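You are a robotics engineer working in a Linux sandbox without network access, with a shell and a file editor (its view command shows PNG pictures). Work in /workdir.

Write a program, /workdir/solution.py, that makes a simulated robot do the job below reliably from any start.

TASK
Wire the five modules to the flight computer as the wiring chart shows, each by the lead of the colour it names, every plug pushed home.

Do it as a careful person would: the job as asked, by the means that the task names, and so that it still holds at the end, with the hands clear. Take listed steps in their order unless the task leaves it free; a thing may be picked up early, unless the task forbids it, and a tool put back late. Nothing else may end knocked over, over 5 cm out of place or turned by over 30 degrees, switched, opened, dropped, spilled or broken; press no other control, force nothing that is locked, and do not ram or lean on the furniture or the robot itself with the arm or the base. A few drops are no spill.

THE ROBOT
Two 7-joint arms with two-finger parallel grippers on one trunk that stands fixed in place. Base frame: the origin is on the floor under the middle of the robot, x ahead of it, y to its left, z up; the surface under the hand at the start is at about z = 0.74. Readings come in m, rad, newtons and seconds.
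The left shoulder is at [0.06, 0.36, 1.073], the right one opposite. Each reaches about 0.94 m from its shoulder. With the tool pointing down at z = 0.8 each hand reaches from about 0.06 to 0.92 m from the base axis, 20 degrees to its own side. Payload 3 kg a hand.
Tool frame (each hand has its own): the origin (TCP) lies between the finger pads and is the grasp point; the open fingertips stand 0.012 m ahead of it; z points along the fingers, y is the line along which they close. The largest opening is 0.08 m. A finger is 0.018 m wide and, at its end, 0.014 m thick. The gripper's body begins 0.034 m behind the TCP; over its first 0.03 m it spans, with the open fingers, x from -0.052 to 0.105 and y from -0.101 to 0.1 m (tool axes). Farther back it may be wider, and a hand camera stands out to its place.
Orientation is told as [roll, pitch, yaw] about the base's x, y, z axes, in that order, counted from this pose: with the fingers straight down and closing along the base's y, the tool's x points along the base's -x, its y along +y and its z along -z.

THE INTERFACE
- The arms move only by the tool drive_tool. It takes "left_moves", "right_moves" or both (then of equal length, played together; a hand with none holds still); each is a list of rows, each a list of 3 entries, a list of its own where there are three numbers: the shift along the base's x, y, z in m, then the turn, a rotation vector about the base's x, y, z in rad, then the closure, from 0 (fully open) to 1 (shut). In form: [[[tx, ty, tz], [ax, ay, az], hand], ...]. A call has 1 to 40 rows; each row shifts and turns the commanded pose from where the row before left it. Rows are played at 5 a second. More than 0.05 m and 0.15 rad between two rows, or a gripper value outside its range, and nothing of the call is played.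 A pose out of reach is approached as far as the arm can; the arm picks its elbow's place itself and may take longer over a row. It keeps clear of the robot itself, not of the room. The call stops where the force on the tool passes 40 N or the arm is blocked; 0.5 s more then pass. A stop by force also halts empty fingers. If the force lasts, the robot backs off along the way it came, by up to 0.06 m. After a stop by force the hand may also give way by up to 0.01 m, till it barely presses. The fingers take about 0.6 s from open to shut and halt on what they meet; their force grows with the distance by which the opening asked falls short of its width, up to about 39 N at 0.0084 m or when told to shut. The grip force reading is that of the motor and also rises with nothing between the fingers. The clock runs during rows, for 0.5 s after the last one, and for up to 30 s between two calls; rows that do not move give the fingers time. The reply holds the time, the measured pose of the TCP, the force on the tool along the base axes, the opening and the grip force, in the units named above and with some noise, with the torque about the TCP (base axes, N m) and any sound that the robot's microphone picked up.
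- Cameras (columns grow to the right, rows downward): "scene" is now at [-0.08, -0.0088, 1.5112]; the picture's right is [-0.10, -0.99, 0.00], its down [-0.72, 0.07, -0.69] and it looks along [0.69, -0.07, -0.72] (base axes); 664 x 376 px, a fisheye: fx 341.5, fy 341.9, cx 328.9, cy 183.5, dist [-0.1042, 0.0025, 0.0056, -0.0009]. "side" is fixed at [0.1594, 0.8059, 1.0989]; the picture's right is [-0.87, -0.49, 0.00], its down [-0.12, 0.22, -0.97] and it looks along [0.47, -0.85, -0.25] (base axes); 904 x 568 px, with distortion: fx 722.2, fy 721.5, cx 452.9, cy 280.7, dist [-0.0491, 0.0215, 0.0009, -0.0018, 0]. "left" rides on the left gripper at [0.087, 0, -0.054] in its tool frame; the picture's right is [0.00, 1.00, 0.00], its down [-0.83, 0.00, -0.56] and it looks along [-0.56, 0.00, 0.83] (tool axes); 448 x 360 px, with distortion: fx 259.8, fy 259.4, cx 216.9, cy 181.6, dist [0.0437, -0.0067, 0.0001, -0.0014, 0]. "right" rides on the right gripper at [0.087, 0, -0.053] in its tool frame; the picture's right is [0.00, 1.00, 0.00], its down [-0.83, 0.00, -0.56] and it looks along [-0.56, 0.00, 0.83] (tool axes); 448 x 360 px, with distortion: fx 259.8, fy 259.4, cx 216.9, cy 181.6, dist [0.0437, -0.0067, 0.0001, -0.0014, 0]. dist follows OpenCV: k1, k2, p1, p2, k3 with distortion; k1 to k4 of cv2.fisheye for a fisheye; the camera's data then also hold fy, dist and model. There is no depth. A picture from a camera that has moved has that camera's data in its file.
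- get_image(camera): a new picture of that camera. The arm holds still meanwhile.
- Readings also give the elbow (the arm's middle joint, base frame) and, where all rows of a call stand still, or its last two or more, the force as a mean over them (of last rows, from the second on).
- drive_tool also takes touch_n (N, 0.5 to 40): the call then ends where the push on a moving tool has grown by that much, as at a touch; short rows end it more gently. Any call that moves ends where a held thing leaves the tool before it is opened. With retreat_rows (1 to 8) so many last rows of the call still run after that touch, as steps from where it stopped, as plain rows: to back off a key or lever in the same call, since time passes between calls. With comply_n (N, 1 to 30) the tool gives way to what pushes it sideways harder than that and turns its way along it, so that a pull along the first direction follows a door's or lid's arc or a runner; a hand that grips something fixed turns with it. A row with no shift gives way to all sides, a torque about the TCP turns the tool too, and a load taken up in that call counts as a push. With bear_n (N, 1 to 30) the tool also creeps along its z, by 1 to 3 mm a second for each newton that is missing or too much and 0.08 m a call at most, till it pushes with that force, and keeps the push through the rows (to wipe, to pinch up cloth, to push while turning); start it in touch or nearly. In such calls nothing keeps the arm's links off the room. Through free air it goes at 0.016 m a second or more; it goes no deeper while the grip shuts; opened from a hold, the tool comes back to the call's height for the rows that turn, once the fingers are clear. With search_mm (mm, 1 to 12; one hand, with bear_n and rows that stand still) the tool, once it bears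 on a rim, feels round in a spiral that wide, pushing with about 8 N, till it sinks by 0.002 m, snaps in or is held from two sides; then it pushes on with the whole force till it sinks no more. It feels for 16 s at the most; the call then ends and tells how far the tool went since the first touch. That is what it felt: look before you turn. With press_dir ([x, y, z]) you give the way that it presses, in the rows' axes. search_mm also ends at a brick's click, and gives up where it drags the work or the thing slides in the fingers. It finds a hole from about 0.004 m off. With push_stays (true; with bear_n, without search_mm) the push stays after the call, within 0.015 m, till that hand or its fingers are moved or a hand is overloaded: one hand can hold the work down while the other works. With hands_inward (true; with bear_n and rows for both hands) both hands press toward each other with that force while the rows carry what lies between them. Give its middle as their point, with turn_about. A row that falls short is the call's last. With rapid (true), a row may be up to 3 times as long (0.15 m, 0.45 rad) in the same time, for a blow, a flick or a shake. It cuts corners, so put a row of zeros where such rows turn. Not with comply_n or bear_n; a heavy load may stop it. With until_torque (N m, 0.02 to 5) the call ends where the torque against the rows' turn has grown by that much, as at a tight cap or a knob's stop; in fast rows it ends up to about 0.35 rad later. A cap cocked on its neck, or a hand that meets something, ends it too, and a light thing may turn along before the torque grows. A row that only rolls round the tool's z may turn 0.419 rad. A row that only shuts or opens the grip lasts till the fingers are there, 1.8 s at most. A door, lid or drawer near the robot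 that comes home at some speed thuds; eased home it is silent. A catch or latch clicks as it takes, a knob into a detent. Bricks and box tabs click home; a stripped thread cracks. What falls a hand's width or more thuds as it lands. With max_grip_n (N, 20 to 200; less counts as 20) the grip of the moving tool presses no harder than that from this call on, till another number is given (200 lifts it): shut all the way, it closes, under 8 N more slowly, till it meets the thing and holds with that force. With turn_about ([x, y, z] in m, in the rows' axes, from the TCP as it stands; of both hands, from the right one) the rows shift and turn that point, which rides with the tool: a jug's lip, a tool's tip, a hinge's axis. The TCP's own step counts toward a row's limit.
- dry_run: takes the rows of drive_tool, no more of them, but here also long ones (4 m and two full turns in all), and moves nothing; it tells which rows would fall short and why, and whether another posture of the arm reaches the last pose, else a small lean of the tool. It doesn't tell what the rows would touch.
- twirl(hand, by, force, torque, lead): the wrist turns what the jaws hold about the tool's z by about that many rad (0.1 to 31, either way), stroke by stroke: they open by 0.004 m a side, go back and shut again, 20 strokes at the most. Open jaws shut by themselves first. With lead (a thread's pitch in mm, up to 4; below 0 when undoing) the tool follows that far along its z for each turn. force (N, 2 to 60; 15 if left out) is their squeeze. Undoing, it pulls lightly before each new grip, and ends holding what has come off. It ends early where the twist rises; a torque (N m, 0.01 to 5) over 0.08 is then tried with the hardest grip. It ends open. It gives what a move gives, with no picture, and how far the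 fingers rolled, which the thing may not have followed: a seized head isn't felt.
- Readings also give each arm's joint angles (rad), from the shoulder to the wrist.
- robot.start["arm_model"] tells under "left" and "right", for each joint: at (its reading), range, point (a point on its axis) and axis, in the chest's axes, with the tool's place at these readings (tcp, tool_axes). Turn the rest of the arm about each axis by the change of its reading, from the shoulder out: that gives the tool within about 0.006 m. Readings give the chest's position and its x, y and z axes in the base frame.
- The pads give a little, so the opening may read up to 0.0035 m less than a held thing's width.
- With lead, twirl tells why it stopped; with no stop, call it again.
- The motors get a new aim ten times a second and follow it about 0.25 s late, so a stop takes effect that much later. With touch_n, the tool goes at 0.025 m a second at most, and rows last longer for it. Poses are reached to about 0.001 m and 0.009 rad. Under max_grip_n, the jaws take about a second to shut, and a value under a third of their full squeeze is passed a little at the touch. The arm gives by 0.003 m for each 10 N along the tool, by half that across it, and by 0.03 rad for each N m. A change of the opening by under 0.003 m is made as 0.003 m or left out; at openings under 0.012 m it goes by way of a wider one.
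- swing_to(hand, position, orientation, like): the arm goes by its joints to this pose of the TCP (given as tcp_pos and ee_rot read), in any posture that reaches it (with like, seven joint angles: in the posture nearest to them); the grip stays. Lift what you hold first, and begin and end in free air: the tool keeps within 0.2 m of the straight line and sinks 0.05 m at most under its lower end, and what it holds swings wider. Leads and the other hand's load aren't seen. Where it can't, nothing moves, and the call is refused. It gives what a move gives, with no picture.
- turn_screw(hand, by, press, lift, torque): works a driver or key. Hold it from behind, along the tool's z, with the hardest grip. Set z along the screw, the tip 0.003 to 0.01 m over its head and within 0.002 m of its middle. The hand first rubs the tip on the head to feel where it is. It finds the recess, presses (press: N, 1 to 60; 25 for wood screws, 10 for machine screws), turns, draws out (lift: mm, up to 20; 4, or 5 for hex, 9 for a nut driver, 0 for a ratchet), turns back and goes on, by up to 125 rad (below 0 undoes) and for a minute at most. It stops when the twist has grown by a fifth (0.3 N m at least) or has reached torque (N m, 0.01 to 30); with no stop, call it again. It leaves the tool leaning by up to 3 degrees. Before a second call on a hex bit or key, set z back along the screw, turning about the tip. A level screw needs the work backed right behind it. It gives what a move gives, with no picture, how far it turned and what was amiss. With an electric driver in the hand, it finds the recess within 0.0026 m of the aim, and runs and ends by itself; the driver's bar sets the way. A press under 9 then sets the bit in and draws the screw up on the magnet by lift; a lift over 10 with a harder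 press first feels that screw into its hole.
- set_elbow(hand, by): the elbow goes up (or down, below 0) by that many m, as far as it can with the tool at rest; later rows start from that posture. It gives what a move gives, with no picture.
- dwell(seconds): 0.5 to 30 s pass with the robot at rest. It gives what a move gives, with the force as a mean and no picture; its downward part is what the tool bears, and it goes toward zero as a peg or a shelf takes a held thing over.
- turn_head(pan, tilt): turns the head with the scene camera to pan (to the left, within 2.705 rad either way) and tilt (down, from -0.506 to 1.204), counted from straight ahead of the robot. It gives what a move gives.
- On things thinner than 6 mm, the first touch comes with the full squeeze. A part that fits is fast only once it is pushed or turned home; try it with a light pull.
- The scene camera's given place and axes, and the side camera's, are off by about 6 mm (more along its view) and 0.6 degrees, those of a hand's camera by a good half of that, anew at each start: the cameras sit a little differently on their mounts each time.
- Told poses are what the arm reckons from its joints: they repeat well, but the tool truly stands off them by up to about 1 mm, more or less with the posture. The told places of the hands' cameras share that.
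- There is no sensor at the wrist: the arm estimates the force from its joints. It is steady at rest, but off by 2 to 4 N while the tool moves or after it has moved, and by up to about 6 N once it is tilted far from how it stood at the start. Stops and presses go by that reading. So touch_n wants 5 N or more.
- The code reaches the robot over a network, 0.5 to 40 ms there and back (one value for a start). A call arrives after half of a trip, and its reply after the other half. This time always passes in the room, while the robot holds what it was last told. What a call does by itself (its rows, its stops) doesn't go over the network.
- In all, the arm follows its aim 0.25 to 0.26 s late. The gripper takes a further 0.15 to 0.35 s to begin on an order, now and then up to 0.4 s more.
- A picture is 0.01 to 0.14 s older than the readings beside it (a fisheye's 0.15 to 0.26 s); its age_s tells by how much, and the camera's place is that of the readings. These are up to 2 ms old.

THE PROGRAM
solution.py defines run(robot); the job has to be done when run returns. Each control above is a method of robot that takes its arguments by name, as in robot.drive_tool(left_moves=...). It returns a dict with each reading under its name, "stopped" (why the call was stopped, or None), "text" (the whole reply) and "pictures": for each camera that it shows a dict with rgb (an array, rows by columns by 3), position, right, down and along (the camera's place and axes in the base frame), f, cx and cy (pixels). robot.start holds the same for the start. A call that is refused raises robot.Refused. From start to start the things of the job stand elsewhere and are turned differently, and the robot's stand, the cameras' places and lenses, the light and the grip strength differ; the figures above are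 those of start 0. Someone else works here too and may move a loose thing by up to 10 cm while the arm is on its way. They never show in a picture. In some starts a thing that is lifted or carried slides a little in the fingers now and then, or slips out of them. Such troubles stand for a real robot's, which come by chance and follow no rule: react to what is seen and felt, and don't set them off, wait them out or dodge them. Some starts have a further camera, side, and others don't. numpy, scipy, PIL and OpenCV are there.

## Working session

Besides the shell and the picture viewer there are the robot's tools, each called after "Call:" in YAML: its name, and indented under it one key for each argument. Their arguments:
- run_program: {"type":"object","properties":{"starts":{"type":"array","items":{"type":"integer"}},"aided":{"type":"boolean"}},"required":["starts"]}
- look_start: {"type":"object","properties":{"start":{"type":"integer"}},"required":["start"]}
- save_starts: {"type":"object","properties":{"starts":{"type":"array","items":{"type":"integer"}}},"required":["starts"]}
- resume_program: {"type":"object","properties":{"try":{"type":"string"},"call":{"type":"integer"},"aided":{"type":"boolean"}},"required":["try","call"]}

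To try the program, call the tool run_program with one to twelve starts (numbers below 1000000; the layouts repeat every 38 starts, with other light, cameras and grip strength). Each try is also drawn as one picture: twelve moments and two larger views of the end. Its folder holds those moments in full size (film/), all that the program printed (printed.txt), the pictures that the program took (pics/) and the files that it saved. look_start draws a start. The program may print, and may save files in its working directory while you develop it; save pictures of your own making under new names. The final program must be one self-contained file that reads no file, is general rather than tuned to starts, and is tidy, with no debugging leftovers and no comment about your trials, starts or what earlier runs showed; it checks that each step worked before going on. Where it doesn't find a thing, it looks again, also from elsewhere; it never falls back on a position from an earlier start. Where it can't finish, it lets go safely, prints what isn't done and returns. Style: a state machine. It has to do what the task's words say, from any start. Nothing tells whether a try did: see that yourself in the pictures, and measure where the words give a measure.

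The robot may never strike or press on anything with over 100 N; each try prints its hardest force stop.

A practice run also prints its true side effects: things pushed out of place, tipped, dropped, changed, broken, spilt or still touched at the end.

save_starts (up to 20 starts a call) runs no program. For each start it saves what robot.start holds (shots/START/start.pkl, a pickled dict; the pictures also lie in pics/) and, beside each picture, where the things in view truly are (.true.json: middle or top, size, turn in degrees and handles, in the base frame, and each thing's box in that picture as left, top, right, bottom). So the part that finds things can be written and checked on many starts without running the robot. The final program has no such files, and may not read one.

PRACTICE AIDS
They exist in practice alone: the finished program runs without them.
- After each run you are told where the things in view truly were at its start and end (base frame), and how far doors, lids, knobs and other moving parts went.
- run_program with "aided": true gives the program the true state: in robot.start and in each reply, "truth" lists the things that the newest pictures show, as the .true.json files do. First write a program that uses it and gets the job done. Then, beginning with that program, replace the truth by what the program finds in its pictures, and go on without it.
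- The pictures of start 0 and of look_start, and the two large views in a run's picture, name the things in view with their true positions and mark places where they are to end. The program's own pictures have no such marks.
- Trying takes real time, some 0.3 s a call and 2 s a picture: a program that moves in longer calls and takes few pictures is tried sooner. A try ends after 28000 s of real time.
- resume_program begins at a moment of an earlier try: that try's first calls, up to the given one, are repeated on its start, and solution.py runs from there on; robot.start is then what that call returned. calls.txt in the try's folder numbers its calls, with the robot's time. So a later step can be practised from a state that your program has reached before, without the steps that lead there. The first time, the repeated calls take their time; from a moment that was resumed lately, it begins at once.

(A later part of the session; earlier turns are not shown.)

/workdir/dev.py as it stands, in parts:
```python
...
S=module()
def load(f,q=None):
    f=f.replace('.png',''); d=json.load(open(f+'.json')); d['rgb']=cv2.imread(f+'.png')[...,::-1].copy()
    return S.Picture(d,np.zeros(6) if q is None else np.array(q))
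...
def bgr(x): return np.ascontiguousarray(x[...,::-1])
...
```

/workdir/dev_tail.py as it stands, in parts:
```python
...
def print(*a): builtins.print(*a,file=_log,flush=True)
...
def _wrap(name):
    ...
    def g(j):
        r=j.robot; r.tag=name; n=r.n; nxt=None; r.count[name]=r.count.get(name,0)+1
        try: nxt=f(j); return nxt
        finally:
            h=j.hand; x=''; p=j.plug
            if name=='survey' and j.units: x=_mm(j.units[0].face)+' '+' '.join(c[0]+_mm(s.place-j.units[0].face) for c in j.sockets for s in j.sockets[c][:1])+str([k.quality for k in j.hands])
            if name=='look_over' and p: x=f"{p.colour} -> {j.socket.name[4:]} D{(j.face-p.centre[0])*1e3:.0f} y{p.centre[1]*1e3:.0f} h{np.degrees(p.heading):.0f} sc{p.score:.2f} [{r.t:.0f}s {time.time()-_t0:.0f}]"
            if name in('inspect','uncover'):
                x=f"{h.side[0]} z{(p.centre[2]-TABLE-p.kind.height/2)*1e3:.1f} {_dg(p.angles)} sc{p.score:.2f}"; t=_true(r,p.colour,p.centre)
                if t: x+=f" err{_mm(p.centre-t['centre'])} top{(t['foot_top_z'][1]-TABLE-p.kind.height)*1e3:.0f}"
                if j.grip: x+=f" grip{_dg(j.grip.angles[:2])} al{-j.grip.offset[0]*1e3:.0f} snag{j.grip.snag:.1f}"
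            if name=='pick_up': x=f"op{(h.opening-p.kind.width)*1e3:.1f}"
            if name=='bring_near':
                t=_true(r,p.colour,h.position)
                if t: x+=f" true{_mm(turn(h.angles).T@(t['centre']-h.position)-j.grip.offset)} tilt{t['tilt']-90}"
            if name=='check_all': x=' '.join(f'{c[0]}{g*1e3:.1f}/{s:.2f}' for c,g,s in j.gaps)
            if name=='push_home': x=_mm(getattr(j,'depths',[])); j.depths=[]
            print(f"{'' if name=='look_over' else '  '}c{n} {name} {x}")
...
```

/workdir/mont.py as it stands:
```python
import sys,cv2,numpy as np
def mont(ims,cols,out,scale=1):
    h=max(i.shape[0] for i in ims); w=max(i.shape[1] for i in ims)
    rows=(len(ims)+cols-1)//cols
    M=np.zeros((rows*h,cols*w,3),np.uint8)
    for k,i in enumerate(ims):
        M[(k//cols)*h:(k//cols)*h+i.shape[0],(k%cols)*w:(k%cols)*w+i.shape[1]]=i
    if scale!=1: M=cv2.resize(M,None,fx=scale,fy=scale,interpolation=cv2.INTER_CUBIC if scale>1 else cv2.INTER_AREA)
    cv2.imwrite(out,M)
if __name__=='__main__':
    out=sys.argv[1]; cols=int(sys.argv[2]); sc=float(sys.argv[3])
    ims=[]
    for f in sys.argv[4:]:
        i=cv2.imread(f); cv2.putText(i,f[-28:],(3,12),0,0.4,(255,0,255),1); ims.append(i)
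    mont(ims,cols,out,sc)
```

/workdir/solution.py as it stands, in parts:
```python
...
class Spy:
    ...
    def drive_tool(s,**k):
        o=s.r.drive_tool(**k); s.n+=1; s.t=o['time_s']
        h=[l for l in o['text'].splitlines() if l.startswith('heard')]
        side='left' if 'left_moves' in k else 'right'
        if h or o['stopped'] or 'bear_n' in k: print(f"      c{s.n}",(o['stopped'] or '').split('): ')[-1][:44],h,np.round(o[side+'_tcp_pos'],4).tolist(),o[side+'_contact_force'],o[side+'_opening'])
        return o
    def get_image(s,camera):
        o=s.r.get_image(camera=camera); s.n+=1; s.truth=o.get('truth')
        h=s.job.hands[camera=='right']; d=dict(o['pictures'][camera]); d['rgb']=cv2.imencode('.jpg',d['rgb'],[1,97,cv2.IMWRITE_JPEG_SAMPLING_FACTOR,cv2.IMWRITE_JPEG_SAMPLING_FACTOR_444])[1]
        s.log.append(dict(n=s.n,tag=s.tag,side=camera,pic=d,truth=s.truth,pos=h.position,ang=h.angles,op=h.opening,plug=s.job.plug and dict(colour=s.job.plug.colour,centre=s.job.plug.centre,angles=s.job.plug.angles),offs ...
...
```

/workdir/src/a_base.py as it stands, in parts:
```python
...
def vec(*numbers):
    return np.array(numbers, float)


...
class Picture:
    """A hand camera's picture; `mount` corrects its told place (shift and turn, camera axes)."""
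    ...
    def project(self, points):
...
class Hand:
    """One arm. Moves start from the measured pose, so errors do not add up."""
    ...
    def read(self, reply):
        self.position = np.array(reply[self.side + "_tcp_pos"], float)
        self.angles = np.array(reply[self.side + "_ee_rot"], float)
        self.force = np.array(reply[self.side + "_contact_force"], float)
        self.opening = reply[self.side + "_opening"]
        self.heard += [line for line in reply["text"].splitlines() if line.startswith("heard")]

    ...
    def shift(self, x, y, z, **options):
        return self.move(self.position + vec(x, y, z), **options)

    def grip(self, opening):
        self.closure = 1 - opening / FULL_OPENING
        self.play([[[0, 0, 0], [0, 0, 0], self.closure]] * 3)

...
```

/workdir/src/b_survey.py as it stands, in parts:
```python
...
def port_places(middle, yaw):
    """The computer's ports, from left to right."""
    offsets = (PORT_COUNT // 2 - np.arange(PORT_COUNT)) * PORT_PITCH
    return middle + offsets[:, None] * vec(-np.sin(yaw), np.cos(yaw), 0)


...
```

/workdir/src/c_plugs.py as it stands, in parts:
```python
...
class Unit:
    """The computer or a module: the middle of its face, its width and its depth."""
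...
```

```bash
cd /workdir; cat > lg.sh <<'E'
#!/bin/bash
# compact log view: lg.sh run_start [from] [to]
python3 - "$@" <<'P'
import sys,re
f=open(f'/workdir/runs/{sys.argv[1]}/log.txt').read().splitlines()
a=int(sys.argv[2]) if len(sys.argv)>2 else 0; b=int(sys.argv[3]) if len(sys.argv)>3 else 1e9
out=[];cur='';n=0
for l in f:
    m=re.match(r'\s*c(\d+) (\w+)',l)
    if m and m.group(2)=='look_over':
        if cur and a<=n<=b: out.append(cur)
        n=int(m.group(1)); cur=l.replace(' look_over','').replace('-> ','').replace('computer','C').replace('module','M'); cur=re.sub(r' sc\S+ \[.*\]','',cur); continue
    l=l.strip()
    if re.match(r'c\d+ (survey|recover|check_all)',l) and 'check_all' not in l: continue
    l=l.replace('the force on the tool changed by as much as ','T').replace('it sank and bears again, or is held from two','sank').replace("['heard: ",'').replace("']",'').replace(' []','').replace('the force on the tool passed its limit','F40')
    m2=re.match(r'c\d+ (.*?) \[0\.\d+, -?0\.\d+, (0\.\d+)\] (\[.*\]) (\S+)',l)
    if m2: l='<'+m2.group(1)[:30]+('' if 'snap' in l else ' z'+m2.group(2)[2:]+m2.group(3).replace(', ',' '))+'>'
    l=re.sub(r'^c\d+ ','',l); l=re.sub(r' err\(.*?\)','',l).replace('inspect ','').replace('pick_up ','').replace('bring_near  true','held').replace('push_home ','push').replace('grip(0 0) ','').replace('al-2 ','').replace('snag0.0','').replace('top0 ','').replace(' tilt0','')
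    cur+=' | '+l[:110] if 'check_all' not in l else ' | '+l
if a<=n<=b: out.append(cur)
print('\n'.join(out))
P
E
chmod +x lg.sh; ./lg.sh 020_start15; tail -3 runs/020_start15/log.txt | head -1; grep look_over runs/020_start15/log.txt | tail -1
```

```text
c78 blue M D45 y-324 h-75 | r z-0.7 (-0 -0 -71) sc0.71 top0 | draw_out
c94 white M D-3 y313 h75 | l z-0.1 (-1 -2 76) sc0.96  | op-1.2 | held(0.3 0.1 0.0) | <T z7853[0.4 1.9 -3.5]> | <sank snap> | <T z7872[-7.4 2.0 0.2]> | push(-7.0 -0.6 -0.6)
c119 red C D87 y66 h90 | r z-0.5 (-2 0 88) sc0.72 grip(-5 0) al-5 snag6.7 | uncover r z-0.5 (-2 0 88) sc0.72 grip(-5 0) al-12 snag0.7 | op-1.2 | <T z7596[1.1 -0.2 0.4]> | put_down
c139 blue M D98 y-332 h-90 | r z0.6 (-89 -3 -94) sc0.66 grip(5 0) al-5 snag8.8 | tip_over
c155 blue M D99 y-332 h-90 | r z0.7 (-88 -3 -95) sc0.67 grip(5 0) al-5 snag25.8 | <T z767[-0.8 -0.7 -1.0]> | tip_over | tip_over: the fingers do not get in beside the plug
c171 blue M D99 y-333 h-90 | r z0.5 (-88 -2 -95) sc0.68 grip(5 0) al-5 snag21.3 | tip_over
c186 blue M D101 y-333 h-90 | r z-0.0 (-4 1 -96) sc0.66 grip(5 0) al2 snag40.7 | uncover r z-0.0 (-4 1 -96) sc0.66 grip(5 0) al16 snag8.9 | <T z7662[-1.1 -0.6 -0.7]> | op6.1 | pick_up: the fingers meet something beside the plug
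c202 blue M D101 y-333 h-90 | r z0.5 (-88 -2 -94) sc0.66 grip(5 0) al2 snag20.2 | tip_over
c217 red M D104 y-416 h-75 | r z-0.3 (-0 3 -75) sc0.70  | op-0.8 | held(1.1 0.2 0.6) | <T z7853[-0.9 -3.1 -1.8]> | <T snap> | push(-5.6 -0.4)
c241 yellow M D131 y-327 h-90 | r z0.4 (-6 0 -81) sc0.76 grip(10 0) al-5 snag2.6 | op-1.0 | held(0.8 -0.5 -1.5) | <T z7863[-2.8 -0.3 2.2]> | <sank snap> | <T z7885[-3.3 0.0 -1.4]> | push(-7.8 0.8 1.3)
c266 white C D120 y-186 h-75 | r z0.6 (-6 1 -84) sc0.94 top1 grip(5 0) snag21.7 | uncover r z0.6 (-6 1 -84) sc0.94 top1 grip(5 0) snag21.7 | op-1.2 | < pop z7895[0.7 0.6 -0.5]> | held(0.6 -0.3 -0.6) tilt-1 | <T z7861[-2.5 -0.6 0.1]> | <sank z7871[2.1 0.9 -1.2]> | <T z7872[-4.0 -0.8 0.6]> | push(-8.7 -4.4 -3.9) | push_home: the white plug did not go home | <T z759[1.1 0.0 0.9]> | put_down
c295 red C D160 y-30 h105 | r z-0.3 (-0 -0 103) sc0.70  | op-0.8 | held(-0.7 -0.2 -0.0) | <T z7855[-0.9 -1.9 0.1]> | <T snap> | push(-5.9 0.5)
c319 blue C D171 y135 h105 | r z-0.3 (1 -0 103) sc0.69 grip(-10 0) al2 snag10.1 | uncover r z-0.3 (1 -0 103) sc0.69 al16 snag0.6 | <T z7639[-0.4 -0.3 1.6]> | op6.1 | pick_up: the fingers meet something beside the plug
c335 blue C D171 y133 h105 | r z0.1 (-0 3 102) sc0.67 grip(10 0) al-5 snag0.2 | op-1.0 | held(2.0 -0.5 -1.4) | <T z7869[0.0 -1.3 0.8]> | <sank z7918[-1.8 -0.3 -0.9]> | <T z7921[-5.8 -1.6 3.2]> | push(-10.9 -8.2 -7.8) | push_home: the blue plug did not go home | <T z7628[0.3 1.9 1.4]> | put_down
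c363 blue C D178 y24 h60 | r z-0.3 (1 -1 66) sc0.74  | op-1.0 | held(1.2 0.2 0.6) | <T z7848[-0.6 0.6 -1.3]> | <T snap> | push(-4.3 0.9)
c387 yellow C D207 y151 h90 | l z0.7 (3 0 83) sc0.73 al2 snag0.2 | op-1.0 | held(0.9 -0.5 -0.5) | <T z7857[1.1 1.4 -3.1]> | <F40 at 40 snap> | <T z7872[-4.8 4.6 -0.2]> | push(-7.1 -0.6 -0.5)
c413 white C D231 y-143 h-90 | r z-0.2 (1 -0 -95) sc0.98 snag0.2 | op-1.2 | held(-0.7 -0.1 -0.5) tilt1 | <T z7857[-1.8 -1.2 0.6]> | <sank snap> | <T z7853[-4.4 -5.6 1.4]> | push(-7.0 0.5 1.5)
c439 green C D246 y-269 h-90 | r z0.4 (-6 -1 -90) sc0.76 snag0.4 | op-1.0 | held(0.8 0.6 0.1) | <T z7852[-0.5 -0.4 -0.1]> | <sank snap> | <T z7861[-8.4 -1.3 0.1]> | push(-6.3 -0.2 -0.1)
c465 green M D251 y247 h90 | l z0.3 (0 -4 88) sc0.72  | op-1.0 | held(0.8 -0.4 1.0) | <T z7855[-0.7 1.0 -1.6]> | <sank snap> | <T z7862[-7.4 2.3 2.3]> | push(-9.8 -0.6 -0.5)
c491 blue M D78 y-416 h-75 | r z-0.5 (-0 0 -78) sc0.61 grip(5 0) al-5 snag14.3 | uncover r z-0.5 (-0 0 -78) sc0.61 grip(5 0) al-20 snag0.2 | op-0.6 | <T z7894[-0.5 -1.0 -0.8]> | put_down | put_down: the plug was held back or slipped out | <T z7618[1.8 -0.8 2.2]> | put_down
c512 blue M D174 y-411 h-75 | r z-0.6 (0 -0 -74) sc0.70 grip(10 0) al-5 snag0.3 | op-1.0 | held(1.6 0.1 -2.2) | <T z7869[-0.4 1.1 0.7]> | <sank z7915[-3.6 -1.0 -0.9]> | <T z7918[-5.9 -0.2 3.1]> | push(-11.4 -7.7 -7.3) | push_home: the blue plug did not go home | <T z7634[0.9 -0.7 0.6]> | put_down
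c540 blue M D126 y-389 h-75 | r z-0.4 (1 -0 -69) sc0.73  | op-1.0 | held(3.1 -0.2 0.8) | <T z7853[0.7 0.1 -1.5]> | <T snap> | push(-5.6 -0.7)
c564 blue M D125 y-389 h-69 | check_all r-0.7/0.61 b-1.1/0.50 y2.6/0.07 r0.7/0.55 g-0.5/0.61 b0.0/0.61 w0.4/0.87 y0.0/0.60 g-0.0/0.60 w0.2/0.84 | All five modules are wired.
c564 look_over blue -> module D125 y-389 h-69 sc0.73 [1097s 1386]
c564 look_over blue -> module D125 y-389 h-69 sc0.73 [1097s 1386]
```

```bash
cd /workdir && ./lg.sh 020_start16 | cut -c1-330 | head -24
```

```text
c78 blue M D42 y-364 h-90 | r z-0.0 (-3 -0 -92) sc0.73 top0 | draw_out
c94 white C D39 y-227 h-75 | r z4.1 (7 -4 -84) sc0.98 top6 | draw_out
c110 blue C D30 y118 h90 | l z-0.0 (4 -0 88) sc0.67 grip(-10 0) snag0.2 | <T z7685[-0.6 0.5 2.0]> | op6.0 | pick_up: the fingers meet something beside the plug
c126 blue C D32 y116 h90 | l z-0.1 (4 0 88) sc0.67 grip(-10 0)  | <T z7678[1.1 0.5 0.5]> | op10.6 | pick_up: the fingers meet something beside the plug
c141 blue C D32 y116 h90 | l z0.0 (5 -0 89) sc0.67 grip(-10 0)  | op-1.0 | held(2.3 0.9 -2.0) | <T z7872[-1.0 1.4 2.1]> | <sank z789[-0.7 0.1 -2.1]> | <T z7889[-4.2 0.9 0.1]> | push(-11.5 -4.2 -3.6) | push_home: the blue plug did not go home | <T z7615[-0.2 0.8 0.4]> | put_down
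c168 yellow C D74 y119 h60 | l z1.5 (7 5 66) sc0.73 top6 grip(-5 5)  | op-0.9 | held(3.0 0.1 -5.2) tilt18 | <T z786[-0.9 0.2 1.1]> | <sank z7826[-1.7 0.2 0.5]> | push(-9.9 -6.6) | push_home: the yellow plug did not go home | <T z7677[1.1 1.7 0.5]> | put_down
c195 white M D81 y253 h90 | l z-0.4 (-0 1 85) sc0.99 grip(-10 0)  | op-0.7 | held(0.5 0.6 -1.8) | <T z786[-2.6 0.3 0.6]> | <sank z7899[-1.0 1.7 0.2]> | <T z7899[-1.1 0.5 0.3]> | push(-7.5 -2.7 -1.7) | push_home: the white plug did not go home | <T z7605[-0.7 1.1 1.5]> | put_down
c223 white C D105 y-142 h-75 | r z0.1 (2 -1 -82) sc0.97 grip(5 0)  | op-0.7 | held(-0.2 0.0 -0.6) tilt1 | <T z7855[-4.6 0.4 2.1]> | <sank z7873[-4.1 -0.5 0.6]> | <T z7869[-3.9 -1.3 -0.8]> | push(-7.8 -5.2 -4.0) | push_home: the white plug did not go home | put_down
c252 blue M D102 y-344 h-90 | r z0.0 (-1 1 -97) sc0.74 grip(5 0) al-5 snag3.7 | <T z7669[0.1 -1.9 3.2]> | op5.7 | pick_up: the fingers meet something beside the plug
c268 blue M D102 y-344 h-90 | r z-0.0 (-2 0 -97) sc0.74 grip(5 0) al-5 snag3.7 | <T z767[-1.7 -1.4 1.6]> | op6.4 | pick_up: the fingers meet something beside the plug
c283 blue M D102 y-344 h-90 | r z0.0 (-1 -0 -97) sc0.73 grip(5 0) al-5 snag3.0 | <T z767[-3.4 -0.8 3.0]> | op6.0 | pick_up: the fingers meet something beside the plug
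c298 blue M D102 y-344 h-90 | r z0.0 (-1 0 -97) sc0.72 grip(5 0) al-5 snag2.3 | <T z7668[1.0 -0.5 2.8]> | op5.7 | pick_up: the fingers meet something beside the plug
c313 blue M D102 y-344 h-90 | r z0.0 (-1 1 -97) sc0.72 grip(5 0) al-5 snag1.1 | <T z767[-1.2 0.0 4.1]> | op6.0 | pick_up: the fingers meet something beside the plug
c328 green C D116 y-266 h-90 | r z0.3 (-5 -1 -89) sc0.77 snag0.1 | op-0.9 | held(-1.3 0.4 -0.0) | <T z7855[-1.7 -0.9 2.1]> | <sank snap> | <T z7858[-8.1 -2.6 5.4]> | push(-6.3 -0.1 -0.1)
c353 yellow M D138 y-349 h-90 | r z0.8 (-5 -2 -81) sc0.74 grip(5 0) snag0.5 | <T z7656[-0.7 -2.7 2.0]> | op9.6 | pick_up: the fingers meet something beside the plug
c369 yellow M D138 y-349 h-90 | r z1.1 (-9 -1 -81) sc0.76 grip(5 0) snag0.6 | <T z7658[-1.8 0.0 1.7]> | op10.3 | pick_up: the fingers meet something beside the plug
c384 yellow M D138 y-349 h-90 | r z1.8 (-7 -0 -81) sc0.72 snag0.9 | <T z7678[-1.1 -1.1 2.3]> | op5.7 | pick_up: the fingers meet something beside the plug
c399 yellow M D138 y-349 h-90 | r z1.0 (-9 -1 -81) sc0.76 snag0.4 | <T z7679[-0.7 -1.5 4.3]> | op5.7 | pick_up: the fingers meet something beside the plug
c414 yellow M D138 y-349 h-90 | r z1.0 (-9 -0 -81) sc0.75 snag0.1 | <T z7677[-1.7 -1.6 3.1]> | op6.4 | pick_up: the fingers meet something beside the plug
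c429 yellow M D138 y-349 h-90 | r z0.6 (-5 -2 -81) sc0.75 snag0.2 | <T z7677[-0.5 0.7 2.8]> | op6.1 | pick_up: the fingers meet something beside the plug
c444 white M D157 y352 h30 | l z-0.6 (0 0 30) sc0.97  | op-1.1 | held(-0.2 -0.1 0.4) tilt-1 | <T z786[0.1 0.5 0.2]> | <T snap> | push(-4.3 0.7)
c467 green M D166 y319 h105 | l z-0.2 (0 -2 108) sc0.74  | op-0.9 | held(5.7 0.6 -4.1) tilt15 | <T z7855[-1.1 1.0 -1.0]> | <the held thing left the tool;  z7961[1.4 0.7 -0.5]> | push(-11.6 -6.3) | push_home: the green plug did not go home
c493 green M D26 y155 h0 | l z-0.1 (1 2 -2) sc0.73 top0 | <T z7664[0.5 0.8 -0.5]> | <F40 at 40 z7648[2.7 0.4 0.5]> | draw_out
c508 green M D27 y149 h0 | l z-0.1 (2 1 -7) sc0.77 top0 | <T z7664[1.8 -0.6 0.5]> | draw_out | draw_out: the fingers do not get in behind the plug
```

```bash
cd /workdir && ./lg.sh 020_start20 | cut -c1-300 | head -22
```

```text
c78 yellow M D49 y-200 h-105 | r z0.0 (-3 -1 -102) sc0.74 top0 | draw_out
c94 blue C D16 y268 h90 | l z-0.1 (-0 1 82) sc0.55 top0 | <T z7693[0.4 0.4 1.8]> | <F40 at 40 z7691[1.8 0.1 -1.0]> | draw_out
c110 blue C D15 y273 h90 | l z-0.4 (-1 0 80) sc0.55 top0 | <T z7692[1.6 1.7 -0.1]> | < z7562[1.1 0.2 -0.9]> | draw_out
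c126 blue C D24 y273 h75 | l z-0.4 (2 0 80) sc0.78 top0 | <T z7694[0.5 1.1 -0.9]> | < z7657[3.0 1.9 2.2]> | draw_out
c142 blue C D52 y277 h90 | l z0.1 (2 -2 91) sc0.72 top0 | draw_out
c158 white C D39 y22 h-75 | l z-0.0 (1 2 -75) sc0.99 grip(10 0)  | op-0.8 | held(0.7 -1.0 -2.5) | <T z7856[0.4 0.0 -1.8]> | <sank z7943[-0.9 -1.9 -2.2]> | <T z7932[-3.0 -0.4 -1.6]> | push(-9.0 7.1 7.2) | push_home: the white plug did not go home | <T z764[0.7 -0.9 -0.5]> | put_down
c186 white M D90 y556 h75 | l z-0.7 (0 -0 81) sc0.92  | op-0.8 | held(-0.1 0.5 1.4) tilt-1 | <T z7853[-1.2 0.4 -3.7]> | <sank snap> | <T z7856[-6.0 -1.9 2.6]> | push(-8.2 1.1 1.2)
c212 yellow M D105 y-209 h-105 | r z-0.1 (-0 -2 -99) sc0.69 grip(5 0) al2 snag8.6 | uncover r z-0.1 (-0 -2 -99) sc0.69 grip(5 0) al10  | <T z7623[0.0 -0.6 0.7]> | op9.8 | pick_up: the fingers meet something beside the plug
c228 yellow M D104 y-209 h-105 | r z0.6 (6 -1 -97) sc0.69 grip(5 0) al2 snag14.9 | uncover r z0.6 (6 -1 -97) sc0.69 grip(5 0) al16  | op-1.0 | put_down
c247 blue C D117 y274 h60 | l z-0.6 (-0 0 58) sc0.70  | op-0.9 | held(1.3 0.4 0.1) | <T z7857[0.5 -1.5 -1.2]> | <T snap> | push(-4.1 0.9)
c272 blue M D117 y-191 h-60 | r z-0.0 (-1 -2 -63) sc0.73  | op-0.9 | held(1.8 0.3 -0.2) | <T z7853[0.1 0.0 -0.1]> | <T snap> | push(-3.0 1.9)
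c296 white C D140 y27 h-75 | l z-0.2 (-1 1 -80) sc0.98 grip(-5 0) snag0.7 | op-1.0 | <T pop z7898[1.4 -1.6 -0.9]> | held(-51.8 -95.1 -31.5) | bring_near: the plug was held back or slipped out | <T z7598[0.7 -0.9 -0.8]> | put_down
c317 green M D159 y421 h75 | l z-0.2 (1 -1 81) sc0.73  | op-1.0 | held(0.1 0.6 0.9) tilt1 | <T z7852[0.4 0.3 -2.8]> | <T snap> | push(-4.4 1.0)
c342 yellow C D171 y265 h90 | l z0.7 (-8 -0 93) sc0.70 grip(-5 0) al2 snag0.9 | op-17.0 | pick_up: the fingers shut on nothing
c360 yellow C D171 y265 h90 | l z0.5 (-6 -1 93) sc0.68 grip(-5 0) al2 snag0.1 | op-17.0 | pick_up: the fingers shut on nothing
c377 yellow C D171 y265 h90 | l z0.5 (-7 -1 93) sc0.70 grip(-5 0) al2 snag0.4 | op-17.0 | pick_up: the fingers shut on nothing
c394 yellow C D171 y265 h90 | l z1.2 (3 1 92) sc0.70 grip(-5 0) al2 snag0.2 | op-17.0 | pick_up: the fingers shut on nothing
c411 yellow C D171 y265 h90 | l z0.7 (-8 -1 93) sc0.69 grip(-5 0) al2 snag0.4 | op-17.0 | pick_up: the fingers shut on nothing
c428 yellow C D171 y265 h90 | l z0.7 (-8 -0 93) sc0.68 grip(-5 0) al2 snag0.4 | op-17.0 | pick_up: the fingers shut on nothing
c445 yellow M D174 y-200 h-120 | r z0.4 (4 -2 -114) sc0.72  | op-17.0 | pick_up: the fingers shut on nothing
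c462 yellow M D174 y-201 h-120 | r z0.3 (6 -0 -114) sc0.73  | op-17.0 | pick_up: the fingers shut on nothing
c479 yellow M D174 y-201 h-120 | r z0.2 (5 -1 -114) sc0.72  | op-17.0 | pick_up: the fingers shut on nothing
```

```bash
cd /workdir && grep -A4 "^c342\|^c445" runs/020_start20/log.txt | cut -c1-200; grep -A5 "^c268\|^c369" runs/020_start16/log.txt | cut -c1-200; sed -n '345,362p' runs/020_start20/calls.txt | tr '\n' ';'; cat >> dev.py <<'E'
def data2(run):
    info,log=pickle.load(open(f'/workdir/runs/{run}/data2.pkl','rb'))
    info['U']=[S.Unit(*u) for u in info['units']]
    for x in log:
        x['pic']['rgb']=cv2.imdecode(x['pic']['rgb'],1); x['p']=S.Picture(x['pic'],info['mount'][x['side']])
    return info,log
def after(log,n,tag,k=3): return [x for x in log if x['n']>n and x['tag']==tag][:k]
def crop(x,c,w=150,h=120,f=2):
    u,v=x['p'].project(np.array(c)); return cv2.resize(cv2.getRectSubPix(bgr(x['p'].rgb),(w,h),(float(u),float(v))),None,fx=f,fy=f,interpolation=cv2.INTER_CUBIC)
E
python3 - <<'E'
from dev import *
ims=[]
for run,ns in(('020_start16',(268,369)),('020_start20',(342,445))):
    info,log=data2(run)
    for n in ns:
        for x in after(log,n,'inspect'): ims.append(crop(x,x['plug']['centre'],200,130))
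mont(ims,3,'v/a.png')
E
```

```text
c342 look_over yellow -> computer D171 y265 h90 sc0.82 [626s 779]
  c348 inspect l z0.7 (-8 -0 93) sc0.70 err(0.0 -0.7 0.7) top0 grip(-5 0) al2 snag0.9
  c354 pick_up op-17.0
pick_up: the fingers shut on nothing
  c358 recover 
--
c445 look_over yellow -> module D174 y-200 h-120 sc0.83 [796s 926]
  c450 inspect r z0.4 (4 -2 -114) sc0.72 err(0.6 -0.7 0.4) top0 grip(0 0) al-2 snag0.0
  c456 pick_up op-17.0
pick_up: the fingers shut on nothing
  c460 recover 
c268 look_over blue -> module D102 y-344 h-90 sc0.83 [504s 695]
  c273 inspect r z-0.0 (-2 0 -97) sc0.74 err(0.9 2.0 0.5) top0 grip(5 0) al-5 snag3.7
      c281 the force on the tool changed by as much as  [] [0.5822, -0.3375, 0.767] [-1.7, -1.4, 1.6] 0.0224
  c279 pick_up op6.4
pick_up: the fingers meet something beside the plug
  c281 recover 
--
c369 look_over yellow -> module D138 y-349 h-90 sc0.82 [702s 921]
  c374 inspect r z1.1 (-9 -1 -81) sc0.76 err(1.7 -0.1 1.1) top0 grip(5 0) al-2 snag0.6
      c382 the force on the tool changed by as much as  [] [0.5484, -0.3462, 0.7658] [-1.8, 0.0, 1.7] 0.0273
  c380 pick_up op10.3
pick_up: the fingers meet something beside the plug
  c382 recover 
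345 622.4 s get_image;346 625.5 s drive_tool;347 625.5 s get_image;348 625.5 s get_image;349 631.3 s drive_tool;350 631.3 s get_image;351 635.7 s drive_tool;352 635.7 s get_image;353 639.8 s drive_tool;354 639.8 s get_image;355 641.6 s drive_tool;356 642.7 s drive_tool;357 643.4 s drive_tool;358 644.7 s drive_tool;359 646.0 s drive_tool;360 646.9 s drive_tool;361 650.6 s drive_tool;362 650.6 s get_image;
```

View /workdir/v/a.png

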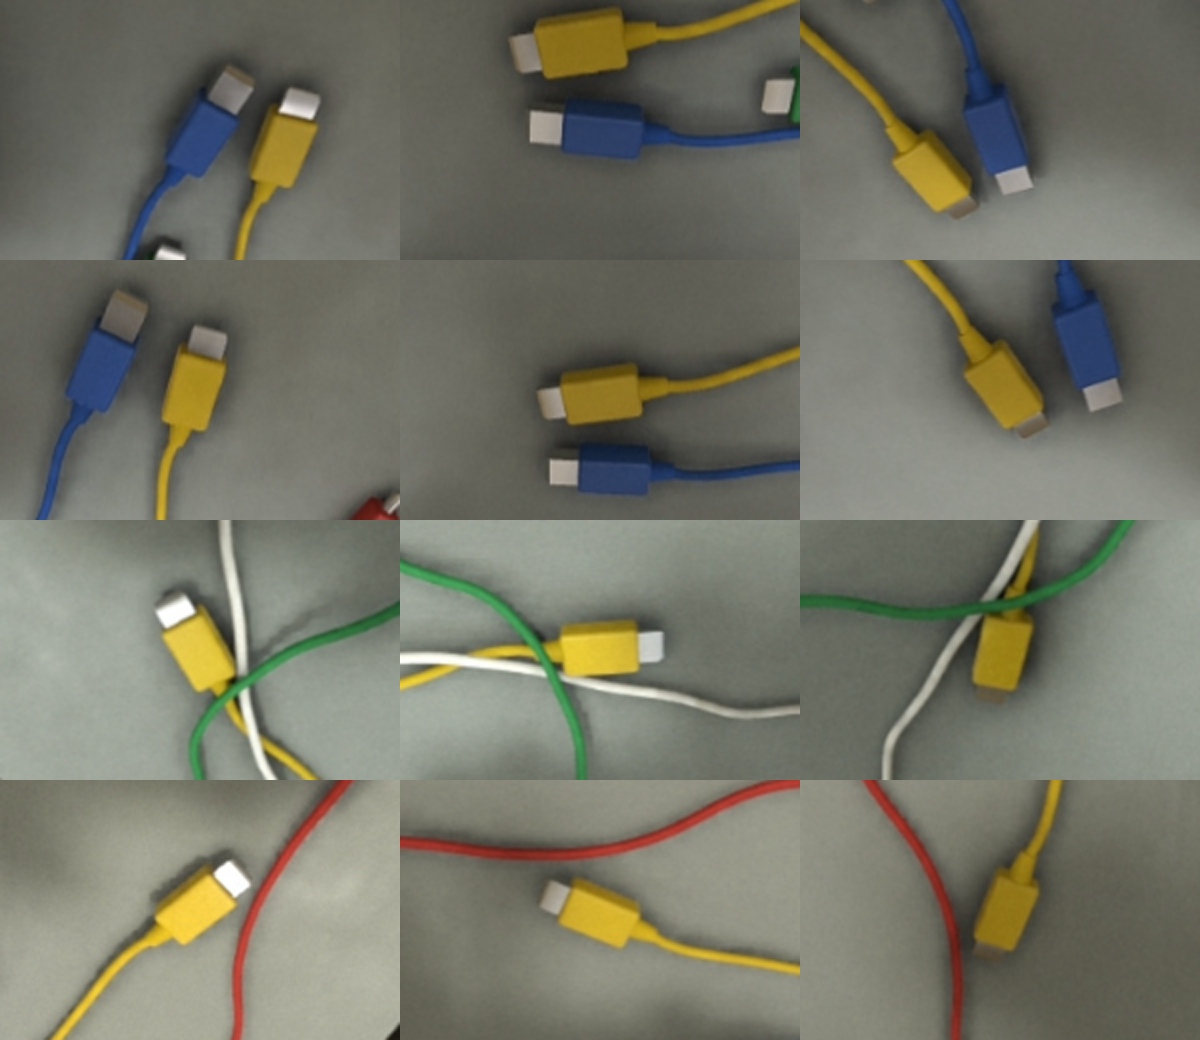

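```bash
cd /workdir && ./lg.sh 020_start20 480 | cut -c1-220; echo; ./lg.sh 020_start13 | cut -c1-230 | grep -v "snap> | push\|snap> | <T" | awk 'NR<=14 || NR%3==0'
```

```text
c496 white C D183 y55 h-75 | l z-0.0 (-1 1 -80) sc0.93 grip(-5 0) snag0.8 | op-1.0 | held(-0.0 -0.0 -1.0) | <T z7864[-1.3 0.1 -0.6]> | <T z7864[-2.6 -0.9 0.0]> | push(-5.8 -5.5) | push_home: the white plug did not go hom
c522 white C D160 y81 h-75 | l z0.1 (1 2 -78) sc0.94 grip(-5 0)  | op-0.8 | held(0.5 0.2 -0.7) tilt1 | <T z7863[0.9 -1.1 -0.6]> | <sank snap> | <T z7876[-1.4 -1.0 -0.9]> | push(-6.2 0.7 1.0)
c547 red M D196 y-314 h-90 | r z0.0 (-0 3 -90) sc0.70  | op-0.9 | held(-0.3 -0.6 0.6) | <T z7854[0.2 -0.4 -2.2]> | <T snap> | push(-3.9 1.7)
c571 green C D231 y-65 h-90 | r z-0.2 (-1 -1 -95) sc0.68  | op-1.0 | held(0.9 0.1 0.8) | <T z7849[-0.2 -1.4 -1.2]> | <T snap> | push(-4.7 0.3)
c596 red C D140 y82 h90 | l z0.6 (-0 1 95) sc0.70 top1 grip(10 0) al2 snag10.2 | uncover l z0.6 (-0 1 95) sc0.70 top1 grip(10 0) al16 snag1.2 | op-0.9 | < pop z7692[1.4 0.2 -0.1]> | put_down
c616 red C D182 y31 h75 | l z-0.0 (-1 3 78) sc0.70 grip(10 0) al2 snag0.7 | op-13.0 | pick_up: the fingers shut on nothing
c634 red C D182 y31 h75 | l z-0.3 (-1 2 80) sc0.69 grip(10 0) al2 snag0.7 | op-13.0 | pick_up: the fingers shut on nothing
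c651 red C D182 y31 h75 | l z0.1 (-4 1 80) sc0.70 grip(10 0) al2 snag1.2 | op-13.0 | pick_up: the fingers shut on nothing
c668 red C D183 y30 h80 | Not done: the red lead is not plugged into the computer; the yellow lead is not plugged into its module; the y

c102 blue C D52 y43 h90 | l z0.1 (-1 2 89) sc0.72 grip(-10 0)  | op-0.6 | held(2.0 0.8 -2.9) | <T z7862[0.7 -1.2 1.7]> | <sank z7896[0.0 -1.7 -1.0]> | <T z7895[-4.5 -0.3 -0.8]> | push(-12.4 -3.3 -3.2) | push_home: the blue plug di
c155 yellow C D107 y205 h90 | l z2.4 (88 1 88) sc0.70 top5  | tip_over
c171 yellow C D99 y203 h75 | l z2.5 (-89 3 87) sc0.70 top5 grip(-5 0)  | tip_over
c187 yellow C D110 y205 h90 | l z2.4 (-90 2 87) sc0.69 top5  | tip_over
c203 yellow C D95 y202 h90 | l z2.4 (-20 -2 87) sc0.69 top5 grip(-5 0)  | op-17.0 | pick_up: the fingers shut on nothing
c221 yellow C D95 y202 h90 | l z2.1 (-17 -2 87) sc0.70 top5 grip(-5 0)  | op-17.0 | pick_up: the fingers shut on nothing
c238 yellow C D95 y202 h90 | l z2.1 (-18 -2 87) sc0.70 top5 grip(-5 0)  | op-17.0 | pick_up: the fingers shut on nothing
c304 blue C D102 y95 h105 | l z5.3 (52 12 95) sc0.76 top14 grip(0 12) snag4.1 | tip_over
c320 blue C D111 y94 h105 | l z4.5 (19 13 99) sc0.79 top10 grip(0 13) snag1.5 | op-16.0 | pick_up: the fingers shut on nothing
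c338 blue C D111 y94 h105 | l z4.3 (19 13 99) sc0.79 top10 grip(0 13) snag0.7 | op-16.0 | pick_up: the fingers shut on nothing
c355 blue C D111 y94 h105 | l z4.1 (19 12 99) sc0.77 top10 grip(0 12) snag2.4 | op-16.0 | pick_up: the fingers shut on nothing
c372 blue C D111 y94 h105 | l z4.2 (19 12 99) sc0.81 top10 grip(0 12) snag0.5 | op-16.0 | pick_up: the fingers shut on nothing
c488 yellow C D96 y205 h90 | l z0.1 (4 -1 86) sc0.73 grip(-5 0)  | op-0.9 | held(1.4 1.0 -0.3) | <T z7868[-2.3 -0.6 -1.2]> | <sank z7868[-2.5 -1.6 0.1]> | push(-8.0 -7.2) | push_home: the yellow plug did not go home | <T z7587[2.7
c515 yellow C D186 y173 h90 | l z0.1 (-0 -3 85) sc0.70  | op-17.0 | pick_up: the fingers shut on nothing
c533 yellow C D184 y173 h90 | l z0.1 (-0 -3 85) sc0.69  | op-17.0 | pick_up: the fingers shut on nothing
c584 yellow C D184 y173 h90 | l z0.1 (-0 -3 85) sc0.71  | op-17.0 | pick_up: the fingers shut on nothing
c631 blue C D198 y82 h135 | l z2.2 (-88 -3 143) sc0.76 top6 al2 snag0.1 | tip_over
```

```bash
cd /workdir && grep -A4 "^c203" runs/020_start13/log.txt | cut -c1-150; sed -n '213,221p' runs/020_start13/calls.txt | tr '\n' ';'
cat > /tmp/tail.py <<'E'

def run(robot):
    h=Hand(robot,'left'); h.closure=1-h.opening/.08
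    def st(t):
        o=robot.get_image(camera='left'); h.read(o)
        print(t,h.position,h.angles,h.opening,o['left_grasp_force'],h.force,[(x['centre'],x['foot_top_z']) for x in o['truth'] if x['name']=='yellow plug'])
    st('start')
    h.grip(0); st('shut')
    h.grip(.03); st('open')
    h.shift(0,0,-.003); st('lower')
    h.grip(0); st('shut')
    h.shift(0,0,.02); st('lift')
E
cat src/a_base.py /tmp/tail.py > solution.py
```

```text
c203 look_over yellow -> computer D95 y202 h90 sc0.85 [348s 422]
  c209 inspect l z2.4 (-20 -2 87) sc0.69 err(-0.6 -0.2 0.4) top5 grip(-5 0) al-2 snag0.0
  c215 pick_up op-17.0
pick_up: the fingers shut on nothing
  c219 recover 
213 358.1 s get_image;214 361.4 s drive_tool;215 361.4 s get_image;216 363.2 s drive_tool;217 364.3 s drive_tool;218 365.1 s drive_tool;219 366.6 s drive_tool;220 368.0 s drive_tool;221 368.9 s drive_tool;
```

Call:
resume_program:
  try: "020_start13"
  call: 218
  aided: true

```text
start 13: the program crashed; ended at 365 s after 1 calls; force stops 0; side effects: none; picture: runs/021_start13/film.png
truly, at the start (base frame, m): white lead middle [0.576, 0.119, 0.743]; white plug middle [0.583, 0.36, 0.746], turned -1.0 degrees; white plug middle [0.553, -0.12, 0.746], turned 169.0 degrees; green lead middle [0.396, -0.089, 0.743]; green plug middle [0.405, 0.151, 0.746], turned -2.0 degrees; green plug middle [0.387, -0.33, 0.746], turned 178.0 degrees; yellow lead middle [0.516, -0.038, 0.747]; yellow plug middle [0.53, 0.202, 0.748], turned -74.0 degrees; yellow plug middle [0.473, -0.274, 0.748], turned 34.0 degrees; blue lead middle [0.575, -0.198, 0.743]; blue plug middle [0.585, 0.044, 0.747], turned -1.0 degrees; blue plug middle [0.565, -0.44, 0.747], turned 178.0 degrees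; red lead middle [0.468, -0.149, 0.743]; red plug middle [0.418, 0.086, 0.746], turned 12.0 degrees; red plug middle [0.518, -0.384, 0.746], turned -170.0 degrees; wiring chart middle [0.799, -0.067, 0.885], turned -89.0 degrees
truly, at the end (base frame, m): white lead middle [0.556, 0.098, 0.747]; white plug middle [0.62, 0.285, 0.774], turned -90.0 degrees; white plug middle [0.518, -0.136, 0.746], turned 166.0 degrees; green lead middle [0.396, -0.089, 0.743]; green plug middle [0.405, 0.151, 0.746], turned -2.0 degrees; green plug middle [0.387, -0.33, 0.746], turned 178.0 degrees; yellow lead middle [0.518, -0.037, 0.743]; yellow plug middle [0.543, 0.202, 0.748], turned -3.0 degrees; yellow plug middle [0.468, -0.272, 0.746], turned 164.0 degrees; blue lead middle [0.53, -0.155, 0.75]; blue plug middle [0.462, 0.052, 0.747], turned 30.0 degrees; blue plug middle [0.622, -0.305, 0.774], turned -90.0 degrees; red lead middle [0.468, -0.149, 0.743]; red plug middle [0.418, 0.086, 0.746], turned 12.0 degrees; red plug middle [0.518, -0.384, 0.746], turned -170.0 degrees; wiring chart middle [0.799, -0.067, 0.885], turned -89.0 degrees
Traceback (most recent call last):
  File "solution.py", line 227, in run
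    st('start')
    ~~^^^^^^^^^
  File "solution.py", line 225, in st
    o=robot.get_image(camera='left'); h.read(o)
                                      ~~~~~~^^^
  File "solution.py", line 155, in read
    self.position = np.array(reply[self.side + "_tcp_pos"], float)
                             ~~~~~^^^^^^^^^^^^^^^^^^^^^^^^
KeyError: 'left_tcp_pos'
```

```bash
cd /workdir && sed -i "s/o=robot.get_image(camera='left'); h.read(o)/r=robot.dwell(seconds=.5); h.read(r); o=robot.get_image(camera='left')/; s/o\['left_grasp_force'\]/r['left_grasp_force']/" /tmp/tail.py && cat src/a_base.py /tmp/tail.py > solution.py
```

```text
(no output)
```

Call:
resume_program:
  try: "020_start13"
  call: 218
  aided: true

```text
start 13: the program ran to its end; ended at 378 s after 17 calls; force stops 0; side effects: none; picture: runs/022_start13/film.png
truly, at the start (base frame, m): white lead middle [0.576, 0.119, 0.743]; white plug middle [0.583, 0.36, 0.746], turned -1.0 degrees; white plug middle [0.553, -0.12, 0.746], turned 169.0 degrees; green lead middle [0.396, -0.089, 0.743]; green plug middle [0.405, 0.151, 0.746], turned -2.0 degrees; green plug middle [0.387, -0.33, 0.746], turned 178.0 degrees; yellow lead middle [0.516, -0.038, 0.747]; yellow plug middle [0.53, 0.202, 0.748], turned -74.0 degrees; yellow plug middle [0.473, -0.274, 0.748], turned 34.0 degrees; blue lead middle [0.575, -0.198, 0.743]; blue plug middle [0.585, 0.044, 0.747], turned -1.0 degrees; blue plug middle [0.565, -0.44, 0.747], turned 178.0 degrees; red lead middle [0.468, -0.149, 0.743]; red plug middle [0.418, 0.086, 0.746], turned 12.0 degrees; red plug middle [0.518, -0.384, 0.746], turned -170.0 degrees; wiring chart middle [0.799, -0.067, 0.885], turned -89.0 degrees
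truly, at the end (base frame, m): white lead middle [0.556, 0.098, 0.747]; white plug middle [0.62, 0.285, 0.774], turned -90.0 degrees; white plug middle [0.518, -0.136, 0.746], turned 166.0 degrees; green lead middle [0.396, -0.089, 0.743]; green plug middle [0.405, 0.151, 0.746], turned -2.0 degrees; green plug middle [0.387, -0.33, 0.746], turned 178.0 degrees; yellow lead middle [0.518, -0.037, 0.743]; yellow plug middle [0.543, 0.202, 0.748], turned -3.0 degrees; yellow plug middle [0.468, -0.272, 0.746], turned 164.0 degrees; blue lead middle [0.53, -0.155, 0.75]; blue plug middle [0.462, 0.052, 0.747], turned 30.0 degrees; blue plug middle [0.622, -0.305, 0.774], turned -90.0 degrees; red lead middle [0.468, -0.149, 0.743]; red plug middle [0.418, 0.086, 0.746], turned 12.0 degrees; red plug middle [0.518, -0.384, 0.746], turned -170.0 degrees; wiring chart middle [0.799, -0.067, 0.885], turned -89.0 degrees
start [0.5394 0.2058 0.8436] [-0.04   0.024  1.522] 0.0273 0.1 [ 0.9 -2.   0.3] [([0.543, 0.202, 0.748], [0.739, 0.757]), ([0.468, -0.272, 0.746], [0.74, 0.752])]
shut [0.5394 0.2059 0.8436] [-0.04   0.033  1.522] 0.0 23.6 [1.3 0.1 1.1] [([0.543, 0.202, 0.748], [0.739, 0.757]), ([0.468, -0.272, 0.746], [0.74, 0.752])]
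open [0.5395 0.2059 0.8436] [-0.04   0.033  1.522] 0.0299 0.1 [1.2 0.  1. ] [([0.543, 0.202, 0.748], [0.739, 0.757]), ([0.468, -0.272, 0.746], [0.74, 0.752])]
lower [0.5396 0.2061 0.8411] [-0.039  0.033  1.515] 0.0299 0.1 [ 1.8 -0.5  1.5] [([0.543, 0.202, 0.748], [0.739, 0.757]), ([0.468, -0.272, 0.746], [0.74, 0.752])]
shut [0.5396 0.2061 0.8411] [-0.039  0.033  1.515] 0.0 25.8 [ 1.9 -0.4  1.4] [([0.543, 0.202, 0.748], [0.739, 0.757]), ([0.468, -0.272, 0.746], [0.74, 0.752])]
lift [0.5395 0.2061 0.8604] [-0.039  0.033  1.515] 0.0 26.1 [ 1.5 -1.2  1. ] [([0.543, 0.202, 0.748], [0.739, 0.757]), ([0.468, -0.272, 0.746], [0.74, 0.752])]
```

```bash
cd /workdir && python3 mont.py v/a.png 3 1 runs/022_start13/pics/*left.png; ls runs/022_start13/pics/*.png | wc -l
```

```text
6
```

View /workdir/v/a.png

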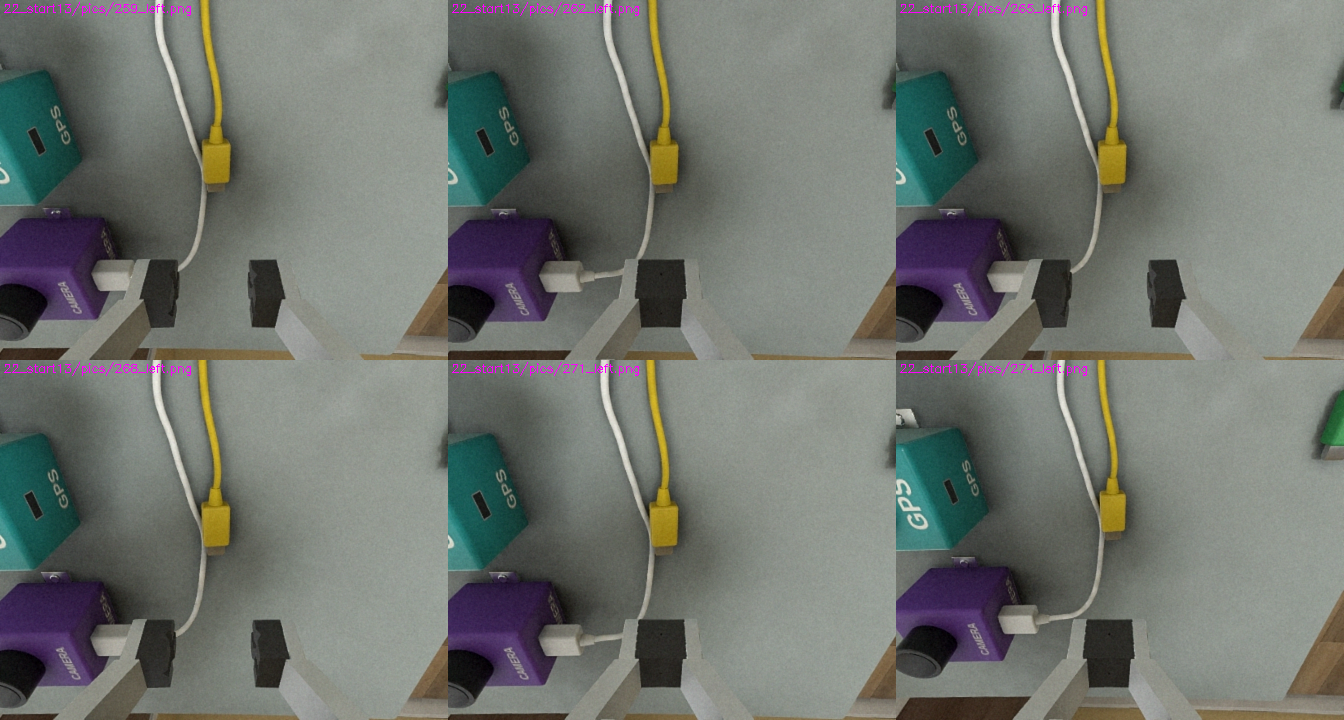

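```bash
cd /workdir && cat > /tmp/tail.py <<'E'

def run(robot):
    h=Hand(robot,'left'); h.closure=1-h.opening/.08
    print(robot.start['text'][:1500])
    rows=h.rows([(h.position-vec(0,0,.06),None)],.02)
    d=robot.dry_run(left_moves=rows); print(d.keys(),d['text'])
    print([np.round(j['range'],2).tolist() for j in robot.start['arm_model']['left']['joints']] if 'arm_model' in robot.start else list(robot.start))
    o=robot.set_elbow(hand='left',by=.1); print(o['text'][:200],o['left_elbow'],o['left_joint angles'])
    o=robot.drive_tool(left_moves=rows); print(o['left_tcp_pos'],o['left_elbow'],o['left_joint angles'])
E
cat src/a_base.py /tmp/tail.py > solution.py; python3 -c "
import pickle,glob
s=pickle.load(open('shots/0/start.pkl','rb')); a=s['arm_model']['left']; print(a if isinstance(a,list) else {k:v for k,v in a.items()})" | cut -c1-1100
```

```text
{'at': [0.10943, -0.34069, 0.13003, 2.38639, 0.04869, 1.09415, 0.20979], 'range': [[-2.86234, 2.86234], [-1.72788, 1.72788], [-2.86234, 2.86234], [0.10472, 3.03687], [-2.86234, 2.86234], [-0.57596, 3.12414], [-3.64774, 2.07694]], 'point': [[0.06, 0.36, 0.0], [0.06, 0.36, 0.0], [-0.0449, 0.3715, 0.2978], [0.0305, 0.3525, 0.3252], [0.4004, 0.2697, 0.2221], [0.4004, 0.2697, 0.2221], [0.4864, 0.2514, 0.115]], 'axis': [[0.0, 0.0, -1.0], [0.1092, 0.994, 0.0], [0.3321, -0.0365, -0.9425], [0.2296, 0.9723, 0.0433], [-0.8689, 0.1848, 0.4592], [0.208, 0.9781, 0.0], [0.0003, -0.0001, 1.0]], 'slides': [False, False, False, False, False, False, False], 'tcp': [0.4864, 0.2514, 0.015], 'tool_axes': [[-1.0, -0.0002, 0.0003], [-0.0002, 1.0, 0.0001], [-0.0003, 0.0001, -1.0]]}
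```

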